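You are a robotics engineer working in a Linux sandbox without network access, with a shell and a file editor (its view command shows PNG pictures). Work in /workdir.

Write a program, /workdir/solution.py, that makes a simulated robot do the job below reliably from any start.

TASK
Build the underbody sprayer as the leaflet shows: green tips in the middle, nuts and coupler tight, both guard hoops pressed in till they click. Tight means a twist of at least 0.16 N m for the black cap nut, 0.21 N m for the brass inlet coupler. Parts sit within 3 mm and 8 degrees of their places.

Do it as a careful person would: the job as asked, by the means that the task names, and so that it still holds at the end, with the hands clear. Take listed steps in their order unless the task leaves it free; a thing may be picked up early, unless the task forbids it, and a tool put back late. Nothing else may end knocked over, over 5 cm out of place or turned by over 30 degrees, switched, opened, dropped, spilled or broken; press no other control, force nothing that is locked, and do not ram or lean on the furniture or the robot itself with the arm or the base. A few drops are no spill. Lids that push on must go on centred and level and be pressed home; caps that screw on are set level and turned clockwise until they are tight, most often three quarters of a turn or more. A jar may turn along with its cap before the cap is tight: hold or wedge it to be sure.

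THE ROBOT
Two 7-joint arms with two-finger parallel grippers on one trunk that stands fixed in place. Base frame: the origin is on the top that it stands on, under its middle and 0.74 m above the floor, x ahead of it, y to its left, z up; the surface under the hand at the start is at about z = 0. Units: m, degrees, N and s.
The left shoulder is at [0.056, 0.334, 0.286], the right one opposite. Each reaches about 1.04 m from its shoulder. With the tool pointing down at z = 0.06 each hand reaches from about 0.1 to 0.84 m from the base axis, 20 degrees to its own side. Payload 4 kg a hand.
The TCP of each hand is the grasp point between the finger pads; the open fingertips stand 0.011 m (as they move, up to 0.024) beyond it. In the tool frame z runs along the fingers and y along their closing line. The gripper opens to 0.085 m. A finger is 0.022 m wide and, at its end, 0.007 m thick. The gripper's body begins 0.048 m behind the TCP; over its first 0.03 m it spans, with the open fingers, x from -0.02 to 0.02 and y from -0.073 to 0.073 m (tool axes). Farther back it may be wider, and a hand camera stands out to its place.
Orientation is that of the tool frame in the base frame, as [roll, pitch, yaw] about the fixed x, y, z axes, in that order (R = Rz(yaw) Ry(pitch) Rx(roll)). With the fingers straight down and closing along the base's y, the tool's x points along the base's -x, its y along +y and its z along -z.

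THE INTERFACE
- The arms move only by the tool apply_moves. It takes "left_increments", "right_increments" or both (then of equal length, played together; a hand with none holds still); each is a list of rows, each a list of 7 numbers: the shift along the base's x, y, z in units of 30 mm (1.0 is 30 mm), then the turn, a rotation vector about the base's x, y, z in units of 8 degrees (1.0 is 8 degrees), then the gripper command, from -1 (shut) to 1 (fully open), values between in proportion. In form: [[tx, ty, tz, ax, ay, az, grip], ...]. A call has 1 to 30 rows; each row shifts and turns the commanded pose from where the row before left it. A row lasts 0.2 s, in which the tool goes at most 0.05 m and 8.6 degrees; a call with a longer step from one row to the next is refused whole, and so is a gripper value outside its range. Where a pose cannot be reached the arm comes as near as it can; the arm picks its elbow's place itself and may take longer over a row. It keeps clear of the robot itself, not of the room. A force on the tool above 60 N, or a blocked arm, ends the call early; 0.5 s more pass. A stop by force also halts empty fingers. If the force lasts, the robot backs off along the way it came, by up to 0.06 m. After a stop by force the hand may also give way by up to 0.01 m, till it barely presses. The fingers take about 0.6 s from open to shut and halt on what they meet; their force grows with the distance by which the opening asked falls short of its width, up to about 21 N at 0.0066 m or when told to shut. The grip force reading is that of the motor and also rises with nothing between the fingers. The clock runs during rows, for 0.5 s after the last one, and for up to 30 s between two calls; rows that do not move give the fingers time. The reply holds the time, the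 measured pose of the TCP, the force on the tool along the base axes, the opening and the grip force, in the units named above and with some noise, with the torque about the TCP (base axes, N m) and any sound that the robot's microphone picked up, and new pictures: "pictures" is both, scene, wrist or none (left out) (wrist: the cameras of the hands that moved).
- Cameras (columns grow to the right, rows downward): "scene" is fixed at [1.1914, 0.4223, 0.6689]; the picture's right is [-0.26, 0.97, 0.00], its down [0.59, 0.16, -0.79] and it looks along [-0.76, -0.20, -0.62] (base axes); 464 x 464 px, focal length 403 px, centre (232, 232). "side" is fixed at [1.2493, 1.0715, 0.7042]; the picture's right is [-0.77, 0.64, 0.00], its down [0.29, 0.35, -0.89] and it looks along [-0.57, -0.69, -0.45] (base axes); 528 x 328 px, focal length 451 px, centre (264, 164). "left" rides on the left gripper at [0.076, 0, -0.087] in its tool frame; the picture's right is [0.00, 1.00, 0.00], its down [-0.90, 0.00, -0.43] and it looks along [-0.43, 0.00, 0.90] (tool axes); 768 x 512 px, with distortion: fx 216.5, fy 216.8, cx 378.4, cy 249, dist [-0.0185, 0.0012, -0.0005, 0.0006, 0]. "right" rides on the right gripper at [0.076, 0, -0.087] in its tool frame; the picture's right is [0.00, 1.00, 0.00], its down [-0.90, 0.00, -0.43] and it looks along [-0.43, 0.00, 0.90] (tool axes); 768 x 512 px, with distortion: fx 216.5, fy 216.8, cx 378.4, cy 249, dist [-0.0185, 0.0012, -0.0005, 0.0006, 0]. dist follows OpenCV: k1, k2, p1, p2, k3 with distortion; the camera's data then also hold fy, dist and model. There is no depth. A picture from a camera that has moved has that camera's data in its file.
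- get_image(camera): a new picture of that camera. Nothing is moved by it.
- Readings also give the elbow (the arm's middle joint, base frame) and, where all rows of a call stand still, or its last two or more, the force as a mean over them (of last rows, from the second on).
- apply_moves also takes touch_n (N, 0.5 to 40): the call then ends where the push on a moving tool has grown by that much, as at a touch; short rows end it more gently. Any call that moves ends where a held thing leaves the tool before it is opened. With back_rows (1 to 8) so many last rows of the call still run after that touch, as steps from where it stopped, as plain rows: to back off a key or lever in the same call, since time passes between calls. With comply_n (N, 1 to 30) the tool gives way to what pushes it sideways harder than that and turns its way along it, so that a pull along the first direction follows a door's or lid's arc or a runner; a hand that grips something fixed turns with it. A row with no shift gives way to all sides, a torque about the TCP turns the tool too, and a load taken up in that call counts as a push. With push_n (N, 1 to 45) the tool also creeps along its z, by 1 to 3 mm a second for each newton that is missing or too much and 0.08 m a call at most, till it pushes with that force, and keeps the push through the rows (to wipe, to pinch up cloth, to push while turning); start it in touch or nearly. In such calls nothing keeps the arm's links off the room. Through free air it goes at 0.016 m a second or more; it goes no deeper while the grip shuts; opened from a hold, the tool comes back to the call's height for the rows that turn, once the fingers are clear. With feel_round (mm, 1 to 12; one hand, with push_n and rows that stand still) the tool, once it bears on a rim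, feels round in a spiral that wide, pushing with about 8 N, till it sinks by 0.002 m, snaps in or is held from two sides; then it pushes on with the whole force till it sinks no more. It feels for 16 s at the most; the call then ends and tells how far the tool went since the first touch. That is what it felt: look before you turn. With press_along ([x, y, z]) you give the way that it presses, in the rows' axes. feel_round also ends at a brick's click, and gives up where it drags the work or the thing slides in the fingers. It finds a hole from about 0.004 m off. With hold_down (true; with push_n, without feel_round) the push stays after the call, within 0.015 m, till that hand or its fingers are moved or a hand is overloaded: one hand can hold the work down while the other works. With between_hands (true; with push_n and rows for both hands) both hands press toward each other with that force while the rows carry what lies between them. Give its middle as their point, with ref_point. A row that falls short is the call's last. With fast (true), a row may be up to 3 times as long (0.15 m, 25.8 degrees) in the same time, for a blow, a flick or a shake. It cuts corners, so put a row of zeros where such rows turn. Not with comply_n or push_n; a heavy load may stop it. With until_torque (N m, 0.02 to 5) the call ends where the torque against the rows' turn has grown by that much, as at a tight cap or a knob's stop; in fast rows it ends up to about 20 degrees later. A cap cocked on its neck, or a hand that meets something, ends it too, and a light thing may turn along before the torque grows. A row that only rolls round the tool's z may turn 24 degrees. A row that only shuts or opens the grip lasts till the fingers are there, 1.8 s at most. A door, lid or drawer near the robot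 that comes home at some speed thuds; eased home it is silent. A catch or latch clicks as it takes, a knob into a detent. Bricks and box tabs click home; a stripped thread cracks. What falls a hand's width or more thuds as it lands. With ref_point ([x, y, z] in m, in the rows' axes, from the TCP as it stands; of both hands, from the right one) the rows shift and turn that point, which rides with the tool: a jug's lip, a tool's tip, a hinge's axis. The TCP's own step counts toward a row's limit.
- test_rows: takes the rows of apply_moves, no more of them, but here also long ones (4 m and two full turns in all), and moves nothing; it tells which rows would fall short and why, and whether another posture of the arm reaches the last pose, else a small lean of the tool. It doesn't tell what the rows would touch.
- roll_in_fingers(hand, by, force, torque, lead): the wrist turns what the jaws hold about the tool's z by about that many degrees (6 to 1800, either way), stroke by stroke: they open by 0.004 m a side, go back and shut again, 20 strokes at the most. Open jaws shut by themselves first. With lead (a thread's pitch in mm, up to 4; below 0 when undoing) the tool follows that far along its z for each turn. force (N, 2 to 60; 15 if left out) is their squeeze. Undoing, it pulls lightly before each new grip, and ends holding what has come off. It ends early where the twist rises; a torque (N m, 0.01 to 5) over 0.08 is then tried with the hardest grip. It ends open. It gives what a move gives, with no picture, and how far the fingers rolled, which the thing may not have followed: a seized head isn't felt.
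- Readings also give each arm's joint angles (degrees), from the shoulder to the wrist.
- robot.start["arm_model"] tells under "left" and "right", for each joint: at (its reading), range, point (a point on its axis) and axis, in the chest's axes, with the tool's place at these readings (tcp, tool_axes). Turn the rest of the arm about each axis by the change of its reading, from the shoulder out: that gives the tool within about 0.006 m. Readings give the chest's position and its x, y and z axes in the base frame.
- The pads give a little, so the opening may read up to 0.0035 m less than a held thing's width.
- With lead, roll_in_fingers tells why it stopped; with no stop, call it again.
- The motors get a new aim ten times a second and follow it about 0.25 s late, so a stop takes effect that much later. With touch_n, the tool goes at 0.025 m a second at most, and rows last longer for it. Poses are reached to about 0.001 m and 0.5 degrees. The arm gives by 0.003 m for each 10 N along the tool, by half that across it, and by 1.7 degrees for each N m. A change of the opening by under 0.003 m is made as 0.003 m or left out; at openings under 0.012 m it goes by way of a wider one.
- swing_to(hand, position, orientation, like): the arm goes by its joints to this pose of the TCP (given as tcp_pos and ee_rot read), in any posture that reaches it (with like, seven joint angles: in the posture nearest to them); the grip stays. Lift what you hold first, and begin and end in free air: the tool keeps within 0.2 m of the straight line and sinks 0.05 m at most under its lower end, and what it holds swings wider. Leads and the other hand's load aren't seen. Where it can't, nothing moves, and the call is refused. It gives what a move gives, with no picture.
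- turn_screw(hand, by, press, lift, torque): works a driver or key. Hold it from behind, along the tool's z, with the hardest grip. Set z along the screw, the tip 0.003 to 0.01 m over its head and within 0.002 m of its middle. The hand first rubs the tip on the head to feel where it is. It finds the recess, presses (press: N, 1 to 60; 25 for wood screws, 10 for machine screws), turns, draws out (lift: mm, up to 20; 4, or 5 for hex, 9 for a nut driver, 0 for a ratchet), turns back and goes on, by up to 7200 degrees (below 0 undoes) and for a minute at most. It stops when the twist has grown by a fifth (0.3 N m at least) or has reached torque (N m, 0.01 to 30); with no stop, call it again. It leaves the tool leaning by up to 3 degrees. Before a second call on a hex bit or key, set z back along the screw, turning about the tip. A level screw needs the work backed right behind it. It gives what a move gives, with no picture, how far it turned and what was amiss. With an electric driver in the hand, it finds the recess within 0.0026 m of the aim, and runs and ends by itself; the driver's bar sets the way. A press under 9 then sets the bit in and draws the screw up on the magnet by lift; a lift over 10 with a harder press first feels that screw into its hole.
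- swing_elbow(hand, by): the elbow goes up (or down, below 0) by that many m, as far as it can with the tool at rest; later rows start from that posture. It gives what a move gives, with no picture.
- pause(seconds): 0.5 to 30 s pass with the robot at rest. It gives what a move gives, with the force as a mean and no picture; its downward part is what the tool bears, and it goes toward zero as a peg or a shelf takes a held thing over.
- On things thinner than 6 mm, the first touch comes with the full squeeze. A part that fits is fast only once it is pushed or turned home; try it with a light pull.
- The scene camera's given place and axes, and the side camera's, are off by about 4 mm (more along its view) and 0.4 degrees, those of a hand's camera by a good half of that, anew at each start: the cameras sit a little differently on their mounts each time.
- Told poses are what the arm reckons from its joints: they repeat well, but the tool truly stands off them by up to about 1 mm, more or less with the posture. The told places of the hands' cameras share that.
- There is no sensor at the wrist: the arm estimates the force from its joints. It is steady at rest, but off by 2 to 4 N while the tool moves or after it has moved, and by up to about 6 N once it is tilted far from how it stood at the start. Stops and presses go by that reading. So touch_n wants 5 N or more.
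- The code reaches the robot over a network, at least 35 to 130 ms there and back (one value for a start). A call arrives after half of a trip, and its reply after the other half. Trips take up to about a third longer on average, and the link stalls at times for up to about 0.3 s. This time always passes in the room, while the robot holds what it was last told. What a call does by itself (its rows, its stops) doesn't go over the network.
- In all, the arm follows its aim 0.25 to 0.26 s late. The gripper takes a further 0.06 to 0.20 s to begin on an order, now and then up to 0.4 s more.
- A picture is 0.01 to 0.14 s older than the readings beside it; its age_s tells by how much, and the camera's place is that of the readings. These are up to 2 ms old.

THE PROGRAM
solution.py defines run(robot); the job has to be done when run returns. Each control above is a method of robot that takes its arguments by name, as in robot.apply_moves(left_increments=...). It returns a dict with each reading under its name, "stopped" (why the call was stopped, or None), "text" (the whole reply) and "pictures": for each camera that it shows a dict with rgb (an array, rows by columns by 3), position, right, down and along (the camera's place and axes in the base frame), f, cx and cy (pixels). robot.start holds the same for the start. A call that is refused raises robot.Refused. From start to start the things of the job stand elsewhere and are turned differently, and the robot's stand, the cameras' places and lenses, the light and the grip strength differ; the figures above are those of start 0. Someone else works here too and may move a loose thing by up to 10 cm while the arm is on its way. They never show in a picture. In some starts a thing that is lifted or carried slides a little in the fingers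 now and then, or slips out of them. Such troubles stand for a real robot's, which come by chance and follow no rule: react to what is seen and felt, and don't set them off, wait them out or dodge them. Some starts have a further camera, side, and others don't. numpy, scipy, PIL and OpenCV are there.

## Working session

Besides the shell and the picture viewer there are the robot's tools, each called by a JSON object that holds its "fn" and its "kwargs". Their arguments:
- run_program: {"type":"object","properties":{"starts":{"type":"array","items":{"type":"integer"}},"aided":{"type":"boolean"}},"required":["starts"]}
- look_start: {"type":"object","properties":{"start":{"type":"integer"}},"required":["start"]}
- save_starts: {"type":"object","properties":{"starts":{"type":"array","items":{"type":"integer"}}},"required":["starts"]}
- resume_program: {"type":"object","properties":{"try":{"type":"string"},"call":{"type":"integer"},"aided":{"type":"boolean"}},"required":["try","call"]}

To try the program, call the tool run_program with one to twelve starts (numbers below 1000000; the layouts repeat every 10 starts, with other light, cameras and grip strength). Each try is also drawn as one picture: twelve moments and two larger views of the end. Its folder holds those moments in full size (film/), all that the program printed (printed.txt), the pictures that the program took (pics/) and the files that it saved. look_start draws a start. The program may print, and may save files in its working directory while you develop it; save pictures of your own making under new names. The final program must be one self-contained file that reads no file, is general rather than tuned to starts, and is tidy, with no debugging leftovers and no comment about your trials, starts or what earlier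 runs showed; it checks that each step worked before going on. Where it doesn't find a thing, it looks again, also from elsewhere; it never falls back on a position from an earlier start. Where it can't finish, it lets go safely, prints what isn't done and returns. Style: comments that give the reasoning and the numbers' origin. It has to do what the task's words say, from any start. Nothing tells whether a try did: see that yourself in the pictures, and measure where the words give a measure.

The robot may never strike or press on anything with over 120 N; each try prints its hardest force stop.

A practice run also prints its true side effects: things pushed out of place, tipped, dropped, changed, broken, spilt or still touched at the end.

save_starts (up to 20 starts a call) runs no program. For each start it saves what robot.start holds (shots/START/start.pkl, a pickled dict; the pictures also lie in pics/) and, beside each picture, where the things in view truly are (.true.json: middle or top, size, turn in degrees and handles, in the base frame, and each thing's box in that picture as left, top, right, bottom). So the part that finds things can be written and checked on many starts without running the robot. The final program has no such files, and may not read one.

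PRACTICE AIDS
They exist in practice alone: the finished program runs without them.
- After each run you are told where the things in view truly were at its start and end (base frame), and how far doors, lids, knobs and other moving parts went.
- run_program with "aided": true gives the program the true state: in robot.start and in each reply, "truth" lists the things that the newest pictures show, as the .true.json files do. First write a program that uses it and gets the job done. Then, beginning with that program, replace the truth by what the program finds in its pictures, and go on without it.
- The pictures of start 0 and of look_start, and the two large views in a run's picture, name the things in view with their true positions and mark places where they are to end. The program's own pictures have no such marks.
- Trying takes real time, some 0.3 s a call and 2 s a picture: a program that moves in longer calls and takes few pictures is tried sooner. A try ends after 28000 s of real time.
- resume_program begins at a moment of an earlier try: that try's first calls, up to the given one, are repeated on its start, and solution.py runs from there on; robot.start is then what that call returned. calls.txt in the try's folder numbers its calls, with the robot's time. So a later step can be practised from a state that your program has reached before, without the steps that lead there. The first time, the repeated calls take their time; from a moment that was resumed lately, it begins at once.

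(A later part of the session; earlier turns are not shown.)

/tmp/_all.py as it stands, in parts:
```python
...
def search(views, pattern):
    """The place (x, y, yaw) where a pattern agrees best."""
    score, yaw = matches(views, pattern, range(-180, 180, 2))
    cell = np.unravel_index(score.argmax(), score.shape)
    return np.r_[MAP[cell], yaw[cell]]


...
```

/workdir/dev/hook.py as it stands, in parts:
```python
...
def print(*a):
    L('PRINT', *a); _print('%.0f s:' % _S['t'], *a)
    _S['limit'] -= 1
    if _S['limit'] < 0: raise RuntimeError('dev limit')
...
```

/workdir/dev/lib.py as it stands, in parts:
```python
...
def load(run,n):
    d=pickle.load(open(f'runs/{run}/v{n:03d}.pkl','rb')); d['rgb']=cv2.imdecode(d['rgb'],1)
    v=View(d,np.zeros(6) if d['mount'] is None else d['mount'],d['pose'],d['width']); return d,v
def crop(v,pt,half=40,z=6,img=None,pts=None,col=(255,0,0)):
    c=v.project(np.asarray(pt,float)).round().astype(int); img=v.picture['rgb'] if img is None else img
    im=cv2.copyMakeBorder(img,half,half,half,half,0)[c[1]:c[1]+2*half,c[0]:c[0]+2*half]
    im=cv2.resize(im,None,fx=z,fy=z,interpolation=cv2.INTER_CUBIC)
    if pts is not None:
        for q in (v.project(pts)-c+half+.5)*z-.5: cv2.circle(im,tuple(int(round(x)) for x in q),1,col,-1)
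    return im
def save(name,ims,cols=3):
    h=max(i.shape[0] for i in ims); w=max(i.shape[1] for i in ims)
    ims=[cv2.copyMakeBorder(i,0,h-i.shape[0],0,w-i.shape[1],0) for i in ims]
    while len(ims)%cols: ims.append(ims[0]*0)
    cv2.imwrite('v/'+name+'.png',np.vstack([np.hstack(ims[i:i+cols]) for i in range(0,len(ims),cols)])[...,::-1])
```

{"fn": "resume_program", "kwargs": {"try": "010_start0", "call": 226, "aided": true}}

```text
start 0: the program ran to its end; ended at 617 s after 187 calls; force stops 0; side effects: none; picture: runs/011_start0/film.png
truly, at the start (base frame, m): spray bar middle [0.39, 0.21, 0.039], turned 179.0 degrees; blue strainer middle [0.767, 0.335, 0.016], turned 61.0 degrees; yellow spray tip middle [0.722, 0.274, 0.016], turned -90.0 degrees; blue strainer middle [0.665, 0.332, 0.016], turned 132.0 degrees; green spray tip middle [0.722, 0.222, 0.016], turned -90.0 degrees; blue strainer middle [0.776, 0.191, 0.02], turned -173.0 degrees; green spray tip middle [0.756, 0.086, 0.015], turned -4.0 degrees; blue strainer middle [0.765, 0.246, 0.02], turned 151.0 degrees; yellow spray tip middle [0.722, 0.17, 0.016], turned -90.0 degrees; red strainer middle [0.759, 0.003, 0.016], turned 93.0 degrees; black cap nut middle [0.666, 0.274, 0.017], turned -90.0 degrees; black cap nut middle [0.716, 0.338, 0.013], turned 39.0 degrees; black cap nut middle [0.651, 0.195, 0.017], turned -46.0 degrees; black cap nut middle [0.666, 0.118, 0.017], turned -90.0 degrees; brass inlet coupler middle [0.565, 0.037, 0.016], turned -64.0 degrees; orange guard hoop middle [0.137, 0.177, 0.053], turned -175.0 degrees
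truly, at the end (base frame, m): spray bar middle [0.393, 0.21, 0.039], turned 175.0 degrees; blue strainer middle [0.263, 0.233, 0.071], turned -62.0 degrees; yellow spray tip middle [0.722, 0.274, 0.016], turned -90.0 degrees; blue strainer middle [0.665, 0.332, 0.016], turned 132.0 degrees; green spray tip middle [0.722, 0.222, 0.016], turned -90.0 degrees; blue strainer middle [0.776, 0.191, 0.02], turned -173.0 degrees; green spray tip middle [0.756, 0.086, 0.015], turned -4.0 degrees; blue strainer middle [0.765, 0.246, 0.02], turned 151.0 degrees; yellow spray tip middle [0.262, 0.233, 0.091], turned -112.0 degrees; red strainer middle [0.389, 0.165, 0.07], turned 89.0 degrees; black cap nut middle [0.666, 0.274, 0.017], turned -90.0 degrees; black cap nut middle [0.716, 0.338, 0.013], turned 39.0 degrees; black cap nut middle [0.651, 0.195, 0.017], turned -46.0 degrees; black cap nut middle [0.263, 0.234, 0.081], turned -24.0 degrees; brass inlet coupler middle [0.389, 0.164, 0.091], turned 29.0 degrees; orange guard hoop middle [0.137, 0.177, 0.053], turned -175.0 degrees
```

```bash
cd /workdir && grep -v "^ *[0-9.]* #" runs/011_start0/log.txt | cut -c1-420 | head -90
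```

```text
   0.0 TRUTH  [('spray bar', [0.39, 0.211, 0.039], None), ('brass inl', [0.39, 0.164, 0.116], None)]
   0.0 [{'name': 'brass inlet coupler', 'centre': [0.39, 0.164, 0.116], 'size': [0.032, 0.032, 0.052], 'yaw': 47.0, 'tilt': 0, 'foot_top_z': [0.09, 0.142]}]
 341.6   #2 apply 1  p [392.1 163.1 125.6 52.4 0.1 -0.1] F [0.0, 0.7, -1.7] Mz 0.07 w 31.7 J [11, 25, -20, 116, 13, 42, -92] ez 0.67  
 342.4   #3 apply 1  p [388.9 163.5 122.6 52.4 0.2 -0.1] F [-0.8, 2.1, -0.5] Mz 0.0 w 31.7 J [12, 25, -20, 116, 13, 41, -92] ez 0.67  
 343.4   #4 apply 1  p [392.1 162.9 126.0 52.4 0.2 -0.2] F [-1.7, 2.1, 0.7] Mz 0.01 w 31.7 J [11, 25, -20, 116, 13, 42, -92] ez 0.67  
 344.1   #5 apply 1  p [388.7 163.7 122.2 52.4 0.2 -0.1] F [-1.2, 0.3, 0.8] Mz -0.05 w 31.7 J [12, 25, -20, 116, 13, 41, -92] ez 0.67  
 345.0   #6 apply 1  p [391.7 163.2 125.8 52.4 0.2 -0.1] F [-1.4, -0.5, 0.3] Mz -0.04 w 31.7 J [11, 25, -20, 116, 13, 42, -92] ez 0.67  
 345.8   #7 apply 1  p [388.6 163.7 122.4 52.4 0.2 -0.1] F [0.1, 1.4, 1.3] Mz 0.05 w 31.7 J [12, 25, -20, 116, 13, 41, -92] ez 0.67  
 350.2   #8 apply 21 {'touch_n': 6} p [389.6 164.0 103.2 52.4 0.2 -0.1] F [-1.3, 1.6, 2.1] Mz -0.02 w 31.7 J [13, 27, -19, 118, 14, 37, -93] ez 0.66 STOP stopped in row 19 (left hand): the force on the tool changed by as much as was asked; the commanded pose now l 
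 350.2 time_s: 350.2
left_tcp_pos: [0.3896, 0.164, 0.1032]
left_ee_rot: [179.9, -0.2, 52.4]
left_ft_force: [-1.3, 1.6, 2.1]
left_moment: [-0.2, -0.17, -0.02]
left_grip_width: 0.0317
left_gripper_force: 20.4
left_joint angles: [12.7, 27.1, -18.7, 117.5, 14.2, 37.4, -93.2]
left_elbow: [0.2469, 0.294, 0.661]
right_tcp_pos: [0.3198, -0.234, 0.3958]
right_ee_rot: [-179.9, -0.1, 155.2]
right_ft_force: [1.2, -0.5, -0.7]
right_moment: [-0.03, 0.14, -0.14]
right_grip_width: 0.0852
right_gripper_force: 0.0
right_joint angles: [21.4, -5.1, 1.3, 95.0, 0.1, 90.2, 135.1]
right_elbow: [0.028, -0.348, 0.7051]
left joints allow a turn about the tool's z of: [330.0, -160.0]
chest position: [0.0001, -0.0, 0.2857]
chest axes: [[1.0, 0.0, 0.0], [0.0, 1.0, 0.0], [0.0, 0.0, 1.0]]
stopped in row 19 (left hand): the force on the tool changed by as much as was asked; the commanded pose now lies on the row's line, as far along as the tool got
 350.2 TRUTH in [('spray bar', [0.391, 0.211, 0.039], None), ('brass inl', [0.39, 0.165, 0.097], None)]
 353.9   #10 apply 15 {'push_n': 5} p [389.7 164.6 102.4 -60.4 -0.0 0.1] F [-1.8, 4.0, 5.9] Mz 0.03 w 31.7 J [-7, 35, -47, 117, 37, 44, -3] ez 0.63  
 353.9 ot: [-179.9, 0.0, -60.4]
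left_ft_force: [-1.8, 4.0, 5.9]
left_moment: [-0.12, -0.13, 0.03]
left_grip_width: 0.0317
left_gripper_force: 20.8
left_joint angles: [-6.7, 34.7, -47.2, 116.8, 36.9, 44.3, -2.7]
left_elbow: [0.2931, 0.3651, 0.634]
right_tcp_pos: [0.3198, -0.234, 0.3958]
right_ee_rot: [180.0, -0.1, 155.2]
right_ft_force: [1.2, -0.5, -0.7]
right_moment: [-0.04, 0.14, -0.15]
right_grip_width: 0.0852
right_gripper_force: 0.1
right_joint angles: [21.4, -5.1, 1.3, 95.0, 0.1, 90.2, 135.1]
right_elbow: [0.0279, -0.349, 0.7051]
left joints allow a turn about the tool's z of: [210.0, -280.0]
chest position: [0.0001, -0.0, 0.2857]
chest axes: [[1.0, 0.0, 0.0], [0.0, 1.0, 0.0], [0.0, 0.0, 1.0]]
 353.9 TRUTH pressed [('spray bar', [0.391, 0.211, 0.039], None), ('brass inl', [0.39, 0.165, 0.096], None)]
 355.3   #12 apply 1  p [389.7 164.6 102.3 -60.5 -0.0 0.1] F [-0.7, 1.3, 2.2] Mz -0.01 w 41.3 J [-7, 35, -47, 117, 37, 44, -3] ez 0.63  
 358.0   #13 apply 6 {'fast': True} p [390.0 163.7 101.8 52.5 0.3 -0.1] F [-0.9, -0.2, 0.1] Mz 0.11 w 41.3 J [53, 29, 36, 119, -26, 40, -53] ez 0.65  
 359.2   #14 apply 3  p [390.0 163.7 101.8 52.5 0.3 -0.1] F [-0.9, -0.1, 0.2] Mz 0.12 w 41.3 J [53, 29, 36, 119, -26, 40, -53] ez 0.65  
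 360.3   #15 apply 1  p [389.8 163.8 101.9 52.5 0.3 0.0] F [-1.5, 0.4, 0.3] Mz 0.1 w 31.9 J [53, 29, 36, 119, -26, 40, -53] ez 0.65  
 362.5   #16 apply 7 {'fast': True} p [389.1 164.6 101.4 -83.2 -0.3 0.0] F [-3.3, 1.4, 0.5] Mz 0.02 w 31.9 J [-14, 42, -61, 117, 48, 52, 9] ez 0.60  
 363.6   #17 apply 3  p [389.1 164.6 101.4 -83.2 -0.3 0.0] F [-3.2, 1.6, 0.5] Mz 0.04 w 31.9 J [-14, 42, -61, 116, 48, 52, 9] ez 0.60  
 363.6 TRUTH stroke 0 [('spray bar', [0.39, 0.211, 0.039], None), ('brass inl', [0.389, 0.165, 0.096], None)]
 364.7   #19 apply 1  p [389.7 163.9 101.6 -83.2 -0.2 -0.5] F [1.0, 0.9, 1.2] Mz 0.11 w 41.5 J [-14, 42, -61, 116, 48, 52, 9] ez 0.60  
 367.0   #20 apply 7 {'fast': True} p [389.3 164.5 102.1 52.3 0.2 0.3] F [1.0, 0.5, 1.9] Mz 0.05 w 41.5 J [54, 29, 37, 119, -26, 41, -52] ez 0.65  
 368.1   #21 apply 3  p [389.0 164.6 101.6 52.0 0.2 0.4] F [0.3, 2.0, 1.4] Mz 0.08 w 41.5 J [54, 29, 37, 119, -26, 41, -52] ez 0.65  
 369.6   #22 apply 1  p [389.0 164.7 101.6 52.0 0.2 0.4] F [0.2, 2.1, 1.9] Mz 0.06 w 31.2 J [54, 29, 37, 119, -26, 40, -52] ez 0.65  
 371.7   #23 apply 7 {'fast': True} p [389.2 164.5 101.3 -83.4 -0.0 0.1] F [-3.8, 1.9, 3.3] Mz 0.06 w 31.2 J [-14, 42, -61, 117, 49, 52, 9] ez 0.60  
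 372.9   #24 apply 3  p [389.2 164.5 101.3 -83.4 0.1 0.1] F [-3.8, 2.0, 3.5] Mz 0.07 w 31.2 J [-14, 42, -61, 117, 49, 52, 9] ez 0.60  
 372.9 TRUTH stroke 1 [('spray bar', [0.39, 0.211, 0.039], None), ('brass inl', [0.389, 0.165, 0.095], None)]
 374.8   #26 apply 1  p [389.3 164.5 101.3 -83.7 0.1 0.2] F [-0.2, 0.3, 1.3] Mz 0.0 w 40.8 J [-14, 42, -61, 117, 49, 51, 9] ez 0.60  
 376.9   #27 apply 7 {'fast': True} p [390.6 163.7 100.6 53.3 -0.3 -0.4] F [0.2, 0.8, 0.4] Mz -0.07 w 40.8 J [52, 29, 36, 119, -27, 40, -52] ez 0.65  
 378.1   #28 apply 3  p [390.5 164.1 100.3 52.9 -0.2 -0.3] F [0.5, 1.0, 1.1] Mz -0.02 w 40.8 J [52, 29, 36, 119, -26, 40, -52] ez 0.65  
 379.1   #29 apply 1  p [389.6 164.4 100.2 52.9 -0.3 -0.1] F [-1.0, 2.0, 2.0] Mz 0.01 w 31.9 J [52, 29, 36, 119, -26, 40, -52] ez 0.65  
 380.5   #30 apply 10 {'until_torque': 0.1} p [389.5 164.3 100.1 45.4 -0.1 -0.2] F [0.1, 1.4, 0.6] Mz 0.05 w 31.9 J [51, 28, 34, 119, -25, 39, -47] ez 0.66 STOP stopped in row 3 (left hand): the torque grew by the amount asked; the commanded pose is now the measured one 
 383.1   #31 apply 10 {'until_torque': 0.15} p [389.6 164.4 100.0 15.3 -0.1 -0.2] F [0.2, -0.4, 0.7] Mz 0.05 w 31.9 J [45, 27, 25, 119, -18, 38, -23] ez 0.66  
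 385.7   #32 apply 10 {'until_torque': 0.2} p [389.6 164.3 99.8 -14.6 -0.0 -0.2] F [0.1, 0.1, 2.0] Mz 0.08 w 31.9 J [38, 26, 16, 118, -12, 37, 0] ez 0.66  
 387.1   #33 apply 4  p [389.6 164.3 99.8 -17.5 -0.0 -0.2] F [-0.4, 1.3, 1.7] Mz 0.13 w 31.9 J [38, 26, 15, 118, -11, 37, 2] ez 0.66  
 388.4   #34 apply 4  p [389.6 164.3 99.8 -20.5 -0.0 -0.1] F [0.8, 0.6, 1.5] Mz 0.11 w 31.9 J [37, 26, 14, 118, -11, 37, 5] ez 0.66  
 389.8   #35 apply 4  p [389.6 164.3 99.8 -23.7 -0.0 -0.1] F [0.5, 0.6, 0.7] Mz 0.05 w 31.9 J [36, 26, 13, 118, -10, 36, 7] ez 0.66  
 391.2   #36 apply 4  p [389.6 164.3 99.8 -26.3 -0.0 -0.1] F [-0.1, 0.3, 1.4] Mz 0.04 w 31.9 J [36, 26, 12, 118, -9, 36, 9] ez 0.66  
 392.5   #37 apply 4  p [389.6 164.3 99.7 -29.5 -0.0 -0.1] F [0.2, 1.2, 2.6] Mz 0.03 w 31.9 J [35, 26, 11, 118, -9, 36, 12] ez 0.66  
 393.9   #38 apply 4  p [389.6 164.3 99.7 -32.6 -0.0 -0.1] F [-1.5, 0.8, 2.6] Mz 0.04 w 31.9 J [34, 26, 10, 118, -8, 36, 14] ez 0.66  
 395.3   #39 apply 4  p [389.6 164.3 99.7 -35.6 -0.0 -0.1] F [0.0, 0.5, 0.9] Mz 0.0 w 31.9 J [34, 26, 10, 118, -7, 36, 16] ez 0.66  
 396.6   #40 apply 4  p [389.6 164.3 99.7 -38.5 -0.0 -0.1] F [1.2, 0.8, 0.9] Mz -0.03 w 31.9 J [33, 26, 9, 118, -7, 36, 19] ez 0.66  
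 396.6 TRUTH free ladder [('spray bar', [0.39, 0.211, 0.039], None), ('brass inl', [0.389, 0.165, 0.094], None)]
 397.7   #42 apply 1  p [389.6 164.3 99.7 -38.4 -0.0 -0.1] F [1.2, 0.7, 0.9] Mz -0.03 w 41.5 J [33, 26, 9, 118, -7, 36, 19] ez 0.66  
 399.5   #43 apply 5 {'fast': True} p [390.1 164.0 101.4 51.9 0.3 -0.2] F [-1.7, 0.6, 1.4] Mz 0.01 w 41.3 J [75, 47, 77, 120, -55, 61, -22] ez 0.57  
 400.7   #44 apply 3  p [390.0 164.3 101.2 51.7 0.2 -0.1] F [-1.5, 0.8, 1.5] Mz 0.03 w 41.3 J [75, 47, 77, 120, -55, 61, -21] ez 0.57  
 401.8   #45 apply 1  p [389.8 164.5 101.2 51.7 0.2 -0.1] F [-1.6, 1.5, 1.7] Mz 0.03 w 31.9 J [75, 47, 77, 120, -55, 61, -22] ez 0.57  
 404.0   #46 apply 7 {'fast': True} p [389.8 163.9 99.9 -83.0 -0.1 0.1] F [-0.2, 0.1, 4.5] Mz 0.1 w 31.9 J [12, 28, -20, 118, 15, 37, 41] ez 0.66  
 405.2   #47 apply 3  p [389.8 163.9 99.9 -83.0 -0.1 0.1] F [0.4, 0.6, 4.2] Mz 0.07 w 31.9 J [12, 28, -20, 118, 15, 37, 41] ez 0.66  
 405.2 TRUTH stroke 2 [('spray bar', [0.391, 0.211, 0.039], None), ('brass inl', [0.39, 0.165, 0.094], None)]
 406.3   #49 apply 1  p [389.6 164.1 98.8 -83.0 -0.1 0.1] F [1.4, 1.2, 1.6] Mz 0.06 w 41.5 J [12, 28, -20, 118, 15, 37, 41] ez 0.66  
 408.4   #50 apply 7 {'fast': True} p [389.4 163.4 101.8 52.3 0.1 -0.4] F [-1.2, 0.7, 0.8] Mz -0.03 w 41.5 J [75, 47, 77, 120, -55, 61, -22] ez 0.57  
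```

```bash
cd /workdir && grep "^ *[0-9.]* #" runs/011_start0/log.txt | sed -e 's/ apply//' -e 's/ J \[[^]]*\] ez [0-9.]*//' -e "s/'//g" -e 's/  */ /g' -e 's/stopped in row/row/' -e 's/(left hand).*//' | awk 'NR<9 || (NR>16 && NR<34) || NR>72' | grep -v " w 4[01]\.[0-9] $" | cut -c1-150
```

```text
(no output)
```

```bash
cd /workdir && awk '$1+0>=405 || /^(stopped|rolled|the |turned)/' runs/011_start0/log.txt | sed -e 's/ apply//' -e 's/ J \[[^]]*\] ez [0-9.]*//' -e "s/'//g" -e 's/  */ /g' -e 's/stopped in row/row/' -e 's/(left hand).*//' -e 's/, None//g' -e 's/ p \[[0-9.]* [0-9.]* / [/' | grep -v " w 4[01]\.[0-9] $" | grep -v "#[0-9]* 1 \[" | cut -c1-210
```

```text
row 19 
 405.2 #47 3 [99.9 -83.0 -0.1 0.1] F [0.4, 0.6, 4.2] Mz 0.07 w 31.9 
 405.2 TRUTH stroke 2 [(spray bar, [0.391, 0.211, 0.039]), (brass inl, [0.39, 0.165, 0.094])]
 412.8 #53 7 {fast: True} [100.2 -83.0 -0.1 0.3] F [-1.1, 0.4, 3.9] Mz -0.01 w 31.2 
 414.0 #54 3 [100.2 -83.0 -0.1 0.3] F [-0.7, 0.7, 5.4] Mz -0.03 w 31.2 
 414.0 TRUTH stroke 3 [(spray bar, [0.391, 0.211, 0.039]), (brass inl, [0.39, 0.165, 0.093])]
 422.0 #60 7 {fast: True} [98.4 -83.2 0.3 0.1] F [-1.9, 1.0, 2.0] Mz -0.05 w 31.9 
 424.0 #61 3 [98.4 -82.9 0.3 0.0] F [-0.4, 1.5, 1.9] Mz -0.01 w 31.9 
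 424.0 TRUTH stroke 4 [(spray bar, [0.391, 0.211, 0.039]), (brass inl, [0.39, 0.165, 0.092])]
 432.7 #67 7 {fast: True} [99.3 -83.2 -0.0 0.4] F [-1.3, -1.7, 2.2] Mz 0.0 w 31.7 
 433.9 #68 3 [99.3 -83.2 -0.0 0.4] F [-1.2, -1.6, 2.2] Mz 0.0 w 31.7 
 433.9 TRUTH stroke 5 [(spray bar, [0.391, 0.211, 0.039]), (brass inl, [0.39, 0.165, 0.091])]
 441.8 #74 7 {fast: True} [98.7 -82.9 -0.3 0.0] F [-2.8, 0.1, 1.9] Mz 0.23 w 31.9 
 442.9 #75 3 [98.7 -83.0 -0.2 0.0] F [-1.5, 0.2, 1.1] Mz 0.22 w 31.9 
 442.9 TRUTH stroke 6 [(spray bar, [0.391, 0.211, 0.039]), (brass inl, [0.389, 0.165, 0.091])]
 451.1 #81 7 {fast: True} [99.7 -83.0 -0.1 0.0] F [-2.8, -0.7, 1.9] Mz 0.22 w 31.9 
 452.3 #82 3 [99.7 -82.9 -0.1 0.0] F [-1.6, -0.6, 1.9] Mz -0.09 w 31.9 
 452.3 TRUTH stroke 7 [(spray bar, [0.391, 0.213, 0.039]), (brass inl, [0.389, 0.167, 0.091])]
 460.0 #88 7 {fast: True} [99.2 -82.8 -0.1 0.0] F [-2.7, 0.7, 1.3] Mz 0.19 w 31.7 
 461.1 #89 3 [99.2 -82.8 -0.1 0.0] F [-1.9, 0.9, 1.3] Mz -0.04 w 31.7 
 461.1 TRUTH stroke 8 [(spray bar, [0.394, 0.21, 0.039]), (brass inl, [0.391, 0.164, 0.091])]
 468.9 #95 7 {fast: True} [99.4 -82.8 0.2 0.4] F [1.0, 0.7, 1.4] Mz 0.16 w 31.7 
 470.1 #96 3 [99.4 -82.8 0.2 0.4] F [1.5, 0.8, 1.4] Mz 0.01 w 31.7 
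 470.1 TRUTH stroke 9 [(spray bar, [0.393, 0.21, 0.039]), (brass inl, [0.389, 0.164, 0.091])]
 477.0 #102 4 [100.2 49.1 -0.2 -0.2] F [0.1, 0.9, 2.3] Mz 0.16 w 31.7 
 478.4 #103 4 [100.2 46.2 -0.1 -0.3] F [0.7, 1.1, 3.2] Mz 0.16 w 31.7 
 479.7 #104 4 [100.2 43.1 -0.1 -0.2] F [0.5, 0.2, 1.0] Mz 0.09 w 31.7 
 481.1 #105 4 [100.2 40.0 -0.1 -0.2] F [0.3, -1.2, 0.9] Mz 0.27 w 31.7 
 481.1 TRUTH steps [(spray bar, [0.393, 0.21, 0.039]), (brass inl, [0.389, 0.164, 0.091])]
 482.6 #107 4 [100.2 37.2 -0.1 -0.2] F [2.4, -2.1, 1.4] Mz 0.16 w 31.7 
 483.9 #108 4 [100.1 34.1 -0.1 -0.3] F [2.9, -1.6, 1.1] Mz 0.08 w 31.9 
 485.3 #109 4 [100.0 30.9 -0.0 -0.2] F [1.9, -1.6, 1.9] Mz 0.17 w 31.9 
 486.7 #110 4 [99.8 28.0 -0.2 -0.3] F [1.2, -1.9, 2.3] Mz 0.19 w 31.9 
 486.7 TRUTH steps [(spray bar, [0.393, 0.21, 0.039]), (brass inl, [0.389, 0.164, 0.091])]
 488.2 #112 4 [99.8 24.7 0.1 -0.2] F [3.6, -3.1, 1.9] Mz 0.2 w 31.9 
 489.5 #113 4 [99.8 22.1 -0.1 -0.2] F [2.7, -1.8, 4.1] Mz 0.04 w 31.7 
 491.0 #114 4 [99.9 18.7 -0.0 0.0] F [1.8, -2.5, 1.7] Mz 0.12 w 31.7 
 492.4 #115 4 [99.9 15.8 0.1 -0.1] F [1.8, -2.8, 1.3] Mz 0.21 w 31.7 
 492.4 TRUTH steps [(spray bar, [0.393, 0.21, 0.039]), (brass inl, [0.389, 0.164, 0.091])]
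 497.4 #120 12 {until_torque: 0.15} [100.5 22.0 -0.0 -0.2] F [1.1, 0.9, 0.8] Mz -0.05 w 31.7 STOP row 4 
 501.6 #124 12 {until_torque: 0.2} [100.6 33.4 0.1 -0.2] F [-0.3, 0.8, 0.2] Mz -0.06 w 31.9 STOP row 2 
 506.3 #128 12 {until_torque: 0.25} [100.8 43.3 0.1 -0.1] F [0.6, 0.5, 1.9] Mz -0.02 w 31.7 STOP row 3 
 514.7 #132 12 {until_torque: 0.3} [100.8 35.8 0.1 -0.1] F [0.6, 0.3, 2.5] Mz 0.18 w 31.7 
 522.4 #136 12 {until_torque: 0.35} [100.8 27.7 0.2 -0.1] F [-0.3, 0.3, 2.5] Mz 0.06 w 31.9 
 522.4 TRUTH ladder [(spray bar, [0.393, 0.21, 0.039]), (brass inl, [0.389, 0.164, 0.091])]
 528.4 #142 4 [101.0 48.9 -0.1 -0.1] F [1.3, 1.0, 2.6] Mz 0.04 w 31.7 
 529.7 #143 4 [101.0 46.0 -0.1 -0.1] F [0.3, -0.8, 1.2] Mz 0.06 w 31.7 
 531.1 #144 4 [100.9 43.2 -0.1 -0.1] F [0.1, 0.0, 1.0] Mz 0.23 w 31.7 
 532.5 #145 4 [100.9 40.0 -0.1 0.0] F [-0.8, 1.0, 1.0] Mz 0.24 w 31.7 
 532.5 TRUTH steps [(spray bar, [0.393, 0.21, 0.039]), (brass inl, [0.389, 0.164, 0.091])]
 533.9 #147 4 [100.8 37.0 -0.0 -0.1] F [2.6, 0.3, 0.5] Mz 0.22 w 31.7 
 535.3 #148 4 [100.8 34.0 -0.0 -0.1] F [3.1, -1.3, 0.7] Mz 0.14 w 31.9 
 536.8 #149 4 [100.8 31.0 -0.0 -0.2] F [1.9, -2.6, 0.6] Mz 0.03 w 31.9 
 538.2 #150 4 [100.7 28.1 -0.0 -0.2] F [0.2, -0.4, 0.5] Mz 0.17 w 31.9 
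 538.2 TRUTH steps [(spray bar, [0.393, 0.21, 0.039]), (brass inl, [0.389, 0.164, 0.091])]
 539.6 #152 4 [100.7 24.8 -0.0 -0.2] F [1.4, -1.8, 0.5] Mz 0.03 w 31.9 
 541.0 #153 4 [100.7 22.0 0.1 -0.2] F [3.0, -1.0, 2.3] Mz 0.13 w 31.7 
 542.4 #154 4 [100.7 18.8 -0.0 -0.2] F [2.2, 0.5, 2.6] Mz -0.08 w 31.7 
 543.7 #155 4 [100.7 16.1 -0.0 -0.3] F [2.3, -0.7, 0.2] Mz 0.11 w 31.7 
 543.7 TRUTH steps [(spray bar, [0.393, 0.21, 0.039]), (brass inl, [0.389, 0.164, 0.091])]
 548.3 #160 12 {until_torque: 0.15} [100.2 24.5 0.1 -0.1] F [0.6, 0.3, 2.5] Mz -0.15 w 31.9 STOP row 3 
 555.4 #164 12 {until_torque: 0.2} [100.1 16.9 0.1 0.0] F [-1.3, -0.2, 1.0] Mz 0.18 w 31.7 
 563.5 #168 12 {until_torque: 0.25} [100.6 9.3 0.2 0.0] F [-0.2, 0.5, 1.3] Mz 0.21 w 31.7 
 571.4 #172 12 {until_torque: 0.3} [99.9 1.1 0.2 0.0] F [-0.3, -0.1, 1.6] Mz 0.16 w 31.9 
 578.7 #176 12 {until_torque: 0.35} [100.2 -7.2 0.2 0.1] F [-1.6, -0.8, 2.3] Mz 0.15 w 31.7 
 578.7 TRUTH ladder [(spray bar, [0.393, 0.21, 0.039]), (brass inl, [0.389, 0.164, 0.091])]
 596.3 #182 roll_ 0 {hand: left, by: 60, force: 60, torque: 0.21, lead: 0.1} [100.5 43.4 -0.2 -0.1] F [-0.9, -1.1, 1.0] Mz -0.02 w 48.0 STOP the twist at the wrist rose to the torque asked for fingers rolled: 2
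 596.3 34, 0.3958]
stopped: the twist at the wrist rose to the torque asked for
 596.3 TRUTH roll [(spray bar, [0.393, 0.21, 0.039]), (brass inl, [0.389, 0.164, 0.091])]
 609.4 #184 roll_ 0 {hand: left, by: 60, force: 60, torque: 0.26, lead: 0.1} [100.4 38.6 -0.2 -0.1] F [-1.0, 1.5, 0.0] Mz -0.06 w 48.5 STOP the twist at the wrist rose to the torque asked for fingers rolled: 2.
 609.4 34, 0.3958]
stopped: the twist at the wrist rose to the torque asked for
 609.4 TRUTH roll [(spray bar, [0.393, 0.21, 0.039]), (brass inl, [0.389, 0.164, 0.091])]
 617.1 #186 roll_ 0 {hand: left, by: 60, force: 60, torque: 0.31, lead: 0.1} [100.6 -21.6 -0.1 -0.2] F [-1.5, 0.6, 1.3] Mz 0.04 w 48.0 fingers rolled: 60.0 | strokes: 1
 617.1 t_elbow: [0.177, 0.132, 0.6379]
 617.1 TRUTH roll [(spray bar, [0.393, 0.21, 0.039]), (brass inl, [0.389, 0.164, 0.091])]
```

```bash
cd /workdir && cat > /tmp/a.py <<'EOF'
exec(open('dev/lib.py').read())
ims=[]
for n,pt,h in (23,(.562,.042,.016),50),(24,(.562,.042,.016),50),(26,(.472,.098,.016),62),(28,(.425,.055,.025),62),(34,(.39,.164,.09),50),(36,(.26,.226,.085),50):
    d,v=load('010_start0',n); ims.append(cv2.resize(crop(v,pt,half=h,z=5),(500,500)))
save('a',ims,3)
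EOF
python3 /tmp/a.py; grep "#" runs/010_start6/log.txt | awk '/PUT brass/{f=1} 1' >/dev/null; awk '/PUT black/{f=1} /DONE black/{f=0} /PUT brass/{f=1} /DONE brass/{f=0} f' runs/010_start6/log.txt | sed -e 's/ apply//' -e 's/ J \[[^]]*\] ez [0-9.]*//' -e "s/'//g" -e 's/  */ /g' -e 's/stopped in row/row/' -e 's/(left hand).*//' -e 's/ p \[[0-9.]* [0-9.]* / [/' -e 's/F \[[^]]*\]//' -e 's/{fast: True, until_torque: 0.25}/U/' | grep -v " w 4[01]\.[0-9] $" | grep -v "#[0-9]* 1 \[" | cut -c1-110
```

```text
 152.0 PUT black nut (132, -12)
 155.7 #96 15 [176.0 32.6 -0.4 0.3]  Mz 0.02 w 31.1 
 155.7 VIEW 22
 155.7 INHAND black nut shift -0.7 -0.6 -0.0 score 0.95 inside 0.3 -0.0 19.0
 155.7 SEEN yellow tip [285.1 92.3 91.5] yaw 176 tilt 0 score 0.70
 155.7 LOCATE black nut [285.1 92.3 81.0] yaw 176 tilt 0 score 0.00 off bar model -0.9 -1.1 0.0
 157.1 #98 2 [157.9 33.1 -0.0 0.0]  Mz 0.33 w 31.1 
 158.1 #99 2 [138.1 33.0 -0.4 -0.2]  Mz 0.05 w 31.1 
 164.5 #100 30 {touch_n: 6} [105.4 32.5 -0.4 -0.1]  Mz 0.09 w 31.1 STOP row 29 
 164.5 INSERTED base z 73.9
 168.2 #101 15 {push_n: 5} [104.6 -79.7 -0.1 0.4]  Mz 0.29 w 31.1 
 169.2 #102 2 U [104.5 -102.2 -0.2 0.2]  Mz -0.15 w 31.1 
 178.9 #110 7 U [104.1 -102.3 -0.1 0.2]  Mz -0.16 w 31.9 
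 188.7 #118 7 U [103.8 -102.1 -0.3 0.4]  Mz 0.07 w 30.8 
 199.1 #126 7 U [101.7 -102.3 -0.3 0.3]  Mz 0.07 w 31.9 
 206.6 #131 7 U [100.4 -102.5 -0.3 0.6]  Mz -0.07 w 30.8 
 218.0 #139 7 U [99.4 -102.2 -0.2 0.2]  Mz -0.08 w 31.9 
 228.4 #147 7 U [99.4 -102.3 -0.4 0.5]  Mz 0.04 w 30.8 
 229.8 #148 4 [99.4 -105.4 -0.3 0.4]  Mz 0.14 w 30.8 
 231.3 #149 4 [99.4 -108.2 -0.2 0.4]  Mz -0.04 w 30.8 
 232.7 #150 4 [99.3 -111.1 -0.4 0.4]  Mz 0.05 w 30.8 
 232.7 TIGHTEN -0.06 zero 0.11
 242.9 #158 7 U [99.1 -102.0 -0.1 0.3]  Mz 0.23 w 31.6 
 244.3 #159 4 [99.1 -105.1 -0.2 0.3]  Mz -0.01 w 31.6 
 245.7 #160 4 [99.1 -108.0 -0.2 0.2]  Mz 0.18 w 31.6 
 247.2 #161 4 [99.0 -110.8 -0.2 0.3]  Mz 0.0 w 31.6 
 247.2 TIGHTEN -0.07 zero 0.13
 254.2 #166 7 U [99.2 -50.7 -0.5 0.3]  Mz -0.13 w 30.8 STOP row 6 
 255.6 #167 4 [99.2 -52.6 -0.4 0.3]  Mz 0.25 w 30.8 
 257.1 #168 4 [99.2 -55.4 -0.4 0.3]  Mz 0.26 w 31.1 
 258.6 #169 4 [99.2 -58.6 -0.3 0.2]  Mz 0.16 w 31.1 
 260.0 #170 4 [99.2 -61.8 -0.3 0.2]  Mz 0.34 w 31.6 
 261.4 #171 4 [99.2 -64.7 -0.3 0.2]  Mz 0.32 w 31.6 
 262.8 #172 4 [99.2 -67.7 -0.3 0.3]  Mz 0.16 w 31.9 
 264.3 #173 4 [99.2 -70.6 -0.2 0.2]  Mz 0.36 w 31.9 
 265.7 #174 4 [99.2 -74.0 -0.2 0.3]  Mz 0.33 w 31.9 
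 265.7 TIGHTEN 0.17 zero 0.11
 343.2 PUT brass coupler (0, 46)
 346.3 #221 11 p [354.3 -21.9 159.0 38.6 -0.1 -0.1]  Mz 0.04 w 31.1 
 346.3 VIEW 29
 346.3 INHAND brass coupler shift -1.7 -0.6 -0.0 score 0.85 inside 0.0 -0.0 20.2
 346.3 SEEN red strainer [412.2 26.2 83.0] yaw 176 tilt 0 score 0.79
 346.3 LOCATE brass coupler [412.2 26.2 81.0] yaw 176 tilt 0 score 0.00 off bar model -1.2 0.4 0.0
 347.6 #223 2 [143.0 38.6 -0.2 -0.1]  Mz -0.08 w 31.1 
 348.6 #224 2 [123.3 39.1 0.3 0.2]  Mz 0.06 w 31.1 
 354.0 #226 20 {touch_n: 6} [103.5 38.6 -0.0 0.0]  Mz -0.08 w 31.1 STOP row 20 
 354.0 INSERTED base z 70.8
 357.7 #227 15 {push_n: 5} [102.9 -74.1 0.1 -0.1]  Mz -0.04 w 31.1 
 358.7 #228 2 U [102.7 -96.1 -0.0 0.0]  Mz 0.1 w 31.1 
 370.5 #236 7 U [100.3 -96.5 0.2 0.1]  Mz 0.05 w 31.9 
 380.7 #244 7 U [100.9 -14.7 0.3 0.1]  Mz 0.16 w 31.6 STOP row 4 
 382.1 #245 4 [100.8 -17.7 0.3 0.1]  Mz 0.13 w 31.6 
 383.5 #246 4 [100.8 -20.5 0.3 0.1]  Mz 0.18 w 31.6 
 384.9 #247 4 [100.8 -23.5 0.3 0.1]  Mz -0.13 w 31.6 
 386.4 #248 4 [100.8 -26.6 0.3 0.1]  Mz -0.04 w 31.6 
 387.8 #249 4 [100.7 -29.7 0.3 0.1]  Mz 0.04 w 31.6 
 389.2 #250 4 [100.7 -32.5 0.3 0.1]  Mz 0.1 w 31.6 
 390.6 #251 4 [100.7 -35.5 0.3 0.1]  Mz 0.02 w 31.6 
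 392.1 #252 4 [100.7 -38.4 0.3 0.2]  Mz -0.01 w 31.6 
 392.1 TIGHTEN 0.10 zero -0.04
 393.9 #253 3 U [100.2 -96.6 0.2 0.1]  Mz -0.02 w 31.6 
 404.0 #261 7 U [99.2 -96.6 -0.0 0.1]  Mz -0.07 w 31.9 
 412.8 #269 7 U [100.9 30.9 0.1 0.2]  Mz 0.0 w 31.6 STOP row 2 
 414.2 #270 4 [100.9 28.0 0.2 0.2]  Mz 0.05 w 31.6 
 415.7 #271 4 [100.8 25.1 0.2 0.1]  Mz 0.11 w 31.6 
 417.1 #272 4 [100.8 22.2 0.2 0.1]  Mz 0.21 w 31.6 
 418.5 #273 4 [100.8 19.0 0.2 0.1]  Mz 0.0 w 31.6 
 419.9 #274 4 [100.8 16.0 0.3 0.1]  Mz 0.02 w 31.6 
 421.4 #275 4 [100.8 13.2 0.3 0.1]  Mz 0.05 w 31.6 
 422.8 #276 4 [100.7 10.1 0.3 0.1]  Mz 0.09 w 31.6 
 424.2 #277 4 [100.7 6.9 0.3 0.1]  Mz 0.1 w 31.6 
 424.2 TIGHTEN 0.16 zero -0.04
 426.1 #278 6 U [99.9 -96.5 0.3 0.4]  Mz -0.09 w 31.6 
 432.8 #282 7 U [99.0 -96.6 0.2 0.4]  Mz 0.14 w 31.9 
 434.2 #283 4 [99.0 -99.5 -0.1 0.3]  Mz 0.05 w 31.9 
 435.7 #284 4 [99.0 -102.4 0.1 0.3]  Mz 0.29 w 31.9 
 437.1 #285 4 [99.0 -105.5 0.2 0.3]  Mz 0.21 w 31.9 
 438.5 #286 4 [99.0 -108.7 0.2 0.3]  Mz 0.16 w 31.9 
 439.9 #287 4 [99.0 -111.7 -0.0 0.2]  Mz -0.02 w 31.9 
 441.3 #288 4 [99.0 -114.5 0.1 0.2]  Mz 0.01 w 31.9 
 442.8 #289 4 [98.9 -117.3 0.3 0.2]  Mz 0.15 w 31.9 
 444.2 #290 4 [98.9 -120.7 0.2 0.2]  Mz 0.33 w 31.9 
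 444.2 TIGHTEN 0.24 zero -0.02
```

View /workdir/v/a.png

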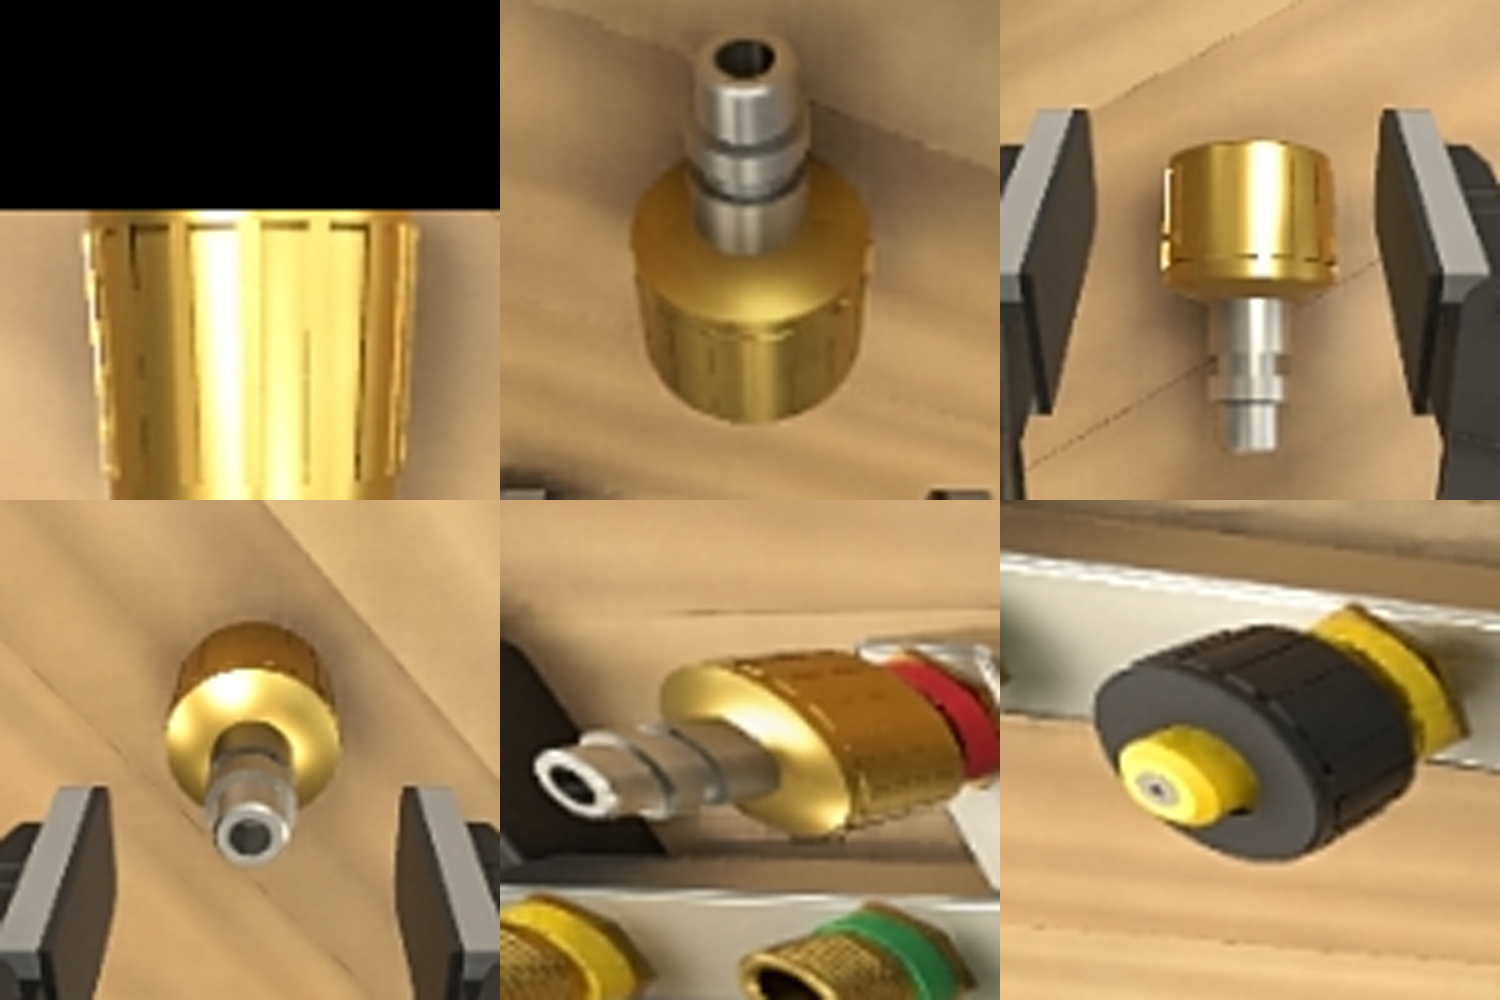

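```bash
cd /workdir && cat > /tmp/a.py <<'EOF'
import re,sys
for run in '010_start0','010_start6','011_start0':
    prev=None; print(run)
    for l in open(f'runs/{run}/log.txt'):
        if 'PUT' in l or 'DONE' in l: print('  ',l.strip()[:40]) if ('nut' in l or 'coup' in l) else 0
        m=re.search(r'#(\d+) .*? p \[(\S+) (\S+) (\S+) (\S+).*Mz (\S+) w (\S+)',l)
        if not m: continue
        cur=[float(x) for x in m.groups()]
        t=re.search(r"until_torque': ([\d.]+)",l)
        if t and prev: print('    #%d base %5.2f thr %s abs %.2f w %.1f->%.1f yaw %.0f went %.0f %s'%(cur[0],prev[5],t[1],prev[5]+float(t[1]),prev[6],cur[6],prev[4],prev[4]-cur[4],'STOP' if 'STOP' in l else ''))
        prev=cur
EOF
python3 /tmp/a.py
```

```text
010_start0
   155.8 PUT black nut (132, -12)
    #109 base  0.06 thr 0.25 abs 0.31 w 31.2->31.2 yaw -63 went 22 
    #117 base  0.11 thr 0.25 abs 0.36 w 31.9->31.9 yaw 50 went 134 
    #125 base  0.06 thr 0.25 abs 0.31 w 31.2->31.2 yaw 50 went 135 
    #133 base  0.01 thr 0.25 abs 0.26 w 31.9->31.9 yaw 50 went 136 
    #141 base  0.03 thr 0.25 abs 0.28 w 31.2->31.2 yaw 50 went 135 
    #149 base  0.11 thr 0.25 abs 0.36 w 31.9->31.9 yaw 50 went 136 
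    #157 base  0.08 thr 0.25 abs 0.33 w 31.2->31.2 yaw 50 went 135 
    #164 base -0.05 thr 0.25 abs 0.20 w 31.7->30.7 yaw 50 went 113 STOP
   258.3 DONE black nut (132, -12)
   330.8 PUT brass coupler (0, 46)
    #229 base  0.14 thr 0.25 abs 0.39 w 31.7->31.7 yaw -60 went 23 
    #237 base  0.08 thr 0.25 abs 0.33 w 31.7->31.7 yaw 52 went 135 
    #244 base  0.03 thr 0.25 abs 0.28 w 31.7->31.7 yaw 52 went 135 
    #252 base  0.02 thr 0.25 abs 0.27 w 31.7->31.2 yaw 52 went 135 
    #258 base  0.07 thr 0.25 abs 0.32 w 31.9->31.9 yaw 52 went 134 
    #263 base -0.01 thr 0.25 abs 0.24 w 31.7->31.7 yaw 52 went 135 
    #271 base  0.00 thr 0.25 abs 0.25 w 31.9->31.9 yaw 52 went 135 
    #282 base -0.01 thr 0.25 abs 0.24 w 31.7->31.2 yaw 52 went 135 
    #298 base -0.01 thr 0.25 abs 0.24 w 31.7->31.7 yaw 52 went 10 STOP
    #307 base  0.09 thr 0.25 abs 0.34 w 31.7->31.2 yaw 19 went 91 STOP
   466.4 DONE brass coupler (0, 46)
010_start6
   152.0 PUT black nut (132, -12)
    #102 base  0.29 thr 0.25 abs 0.54 w 31.1->31.1 yaw -80 went 22 
    #110 base  0.15 thr 0.25 abs 0.40 w 31.9->31.9 yaw 33 went 136 
    #118 base  0.11 thr 0.25 abs 0.36 w 30.8->30.8 yaw 33 went 135 
    #126 base  0.09 thr 0.25 abs 0.34 w 31.9->31.9 yaw 33 went 135 
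    #131 base  0.19 thr 0.25 abs 0.44 w 30.8->30.8 yaw 33 went 135 
    #139 base -0.10 thr 0.25 abs 0.15 w 31.9->31.9 yaw 32 went 135 
    #147 base  0.02 thr 0.25 abs 0.27 w 30.8->30.8 yaw 33 went 135 
    #158 base  0.02 thr 0.25 abs 0.27 w 31.6->31.6 yaw 32 went 134 
    #166 base  0.07 thr 0.25 abs 0.32 w 31.9->30.8 yaw 32 went 83 STOP
   268.8 DONE black nut (132, -12)
   343.2 PUT brass coupler (0, 46)
    #228 base -0.04 thr 0.25 abs 0.21 w 31.1->31.1 yaw -74 went 22 
    #236 base  0.03 thr 0.25 abs 0.28 w 31.9->31.9 yaw 39 went 136 
    #244 base -0.06 thr 0.25 abs 0.19 w 31.6->31.6 yaw 39 went 54 STOP
    #253 base -0.01 thr 0.25 abs 0.24 w 31.6->31.6 yaw -38 went 58 
    #261 base  0.10 thr 0.25 abs 0.35 w 31.9->31.9 yaw 39 went 136 
    #269 base -0.15 thr 0.25 abs 0.10 w 31.6->31.6 yaw 38 went 8 STOP
    #278 base  0.10 thr 0.25 abs 0.35 w 31.6->31.6 yaw 7 went 103 
    #282 base  0.31 thr 0.25 abs 0.56 w 31.9->31.9 yaw 39 went 135 
   447.0 DONE brass coupler (0, 46)
011_start0
    #30 base  0.01 thr 0.1 abs 0.11 w 31.9->31.9 yaw 53 went 8 STOP
    #31 base  0.05 thr 0.15 abs 0.20 w 31.9->31.9 yaw 45 went 30 
    #32 base  0.05 thr 0.2 abs 0.25 w 31.9->31.9 yaw 15 went 30 
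    #120 base -0.03 thr 0.15 abs 0.12 w 31.9->31.7 yaw 28 went 6 STOP
    #124 base  0.05 thr 0.2 abs 0.25 w 31.9->31.9 yaw 34 went 1 STOP
    #128 base  0.05 thr 0.25 abs 0.30 w 31.7->31.7 yaw 46 went 2 STOP
    #132 base  0.07 thr 0.3 abs 0.37 w 31.9->31.7 yaw 55 went 20 
    #136 base  0.01 thr 0.35 abs 0.36 w 31.7->31.9 yaw 47 went 20 
    #160 base  0.03 thr 0.15 abs 0.18 w 31.9->31.9 yaw 28 went 3 STOP
    #164 base  0.11 thr 0.2 abs 0.31 w 31.7->31.7 yaw 37 went 20 
    #168 base -0.04 thr 0.25 abs 0.21 w 31.9->31.7 yaw 29 went 19 
    #172 base  0.05 thr 0.3 abs 0.35 w 31.7->31.9 yaw 21 went 20 
    #176 base  0.00 thr 0.35 abs 0.35 w 31.7->31.7 yaw 13 went 20 
```

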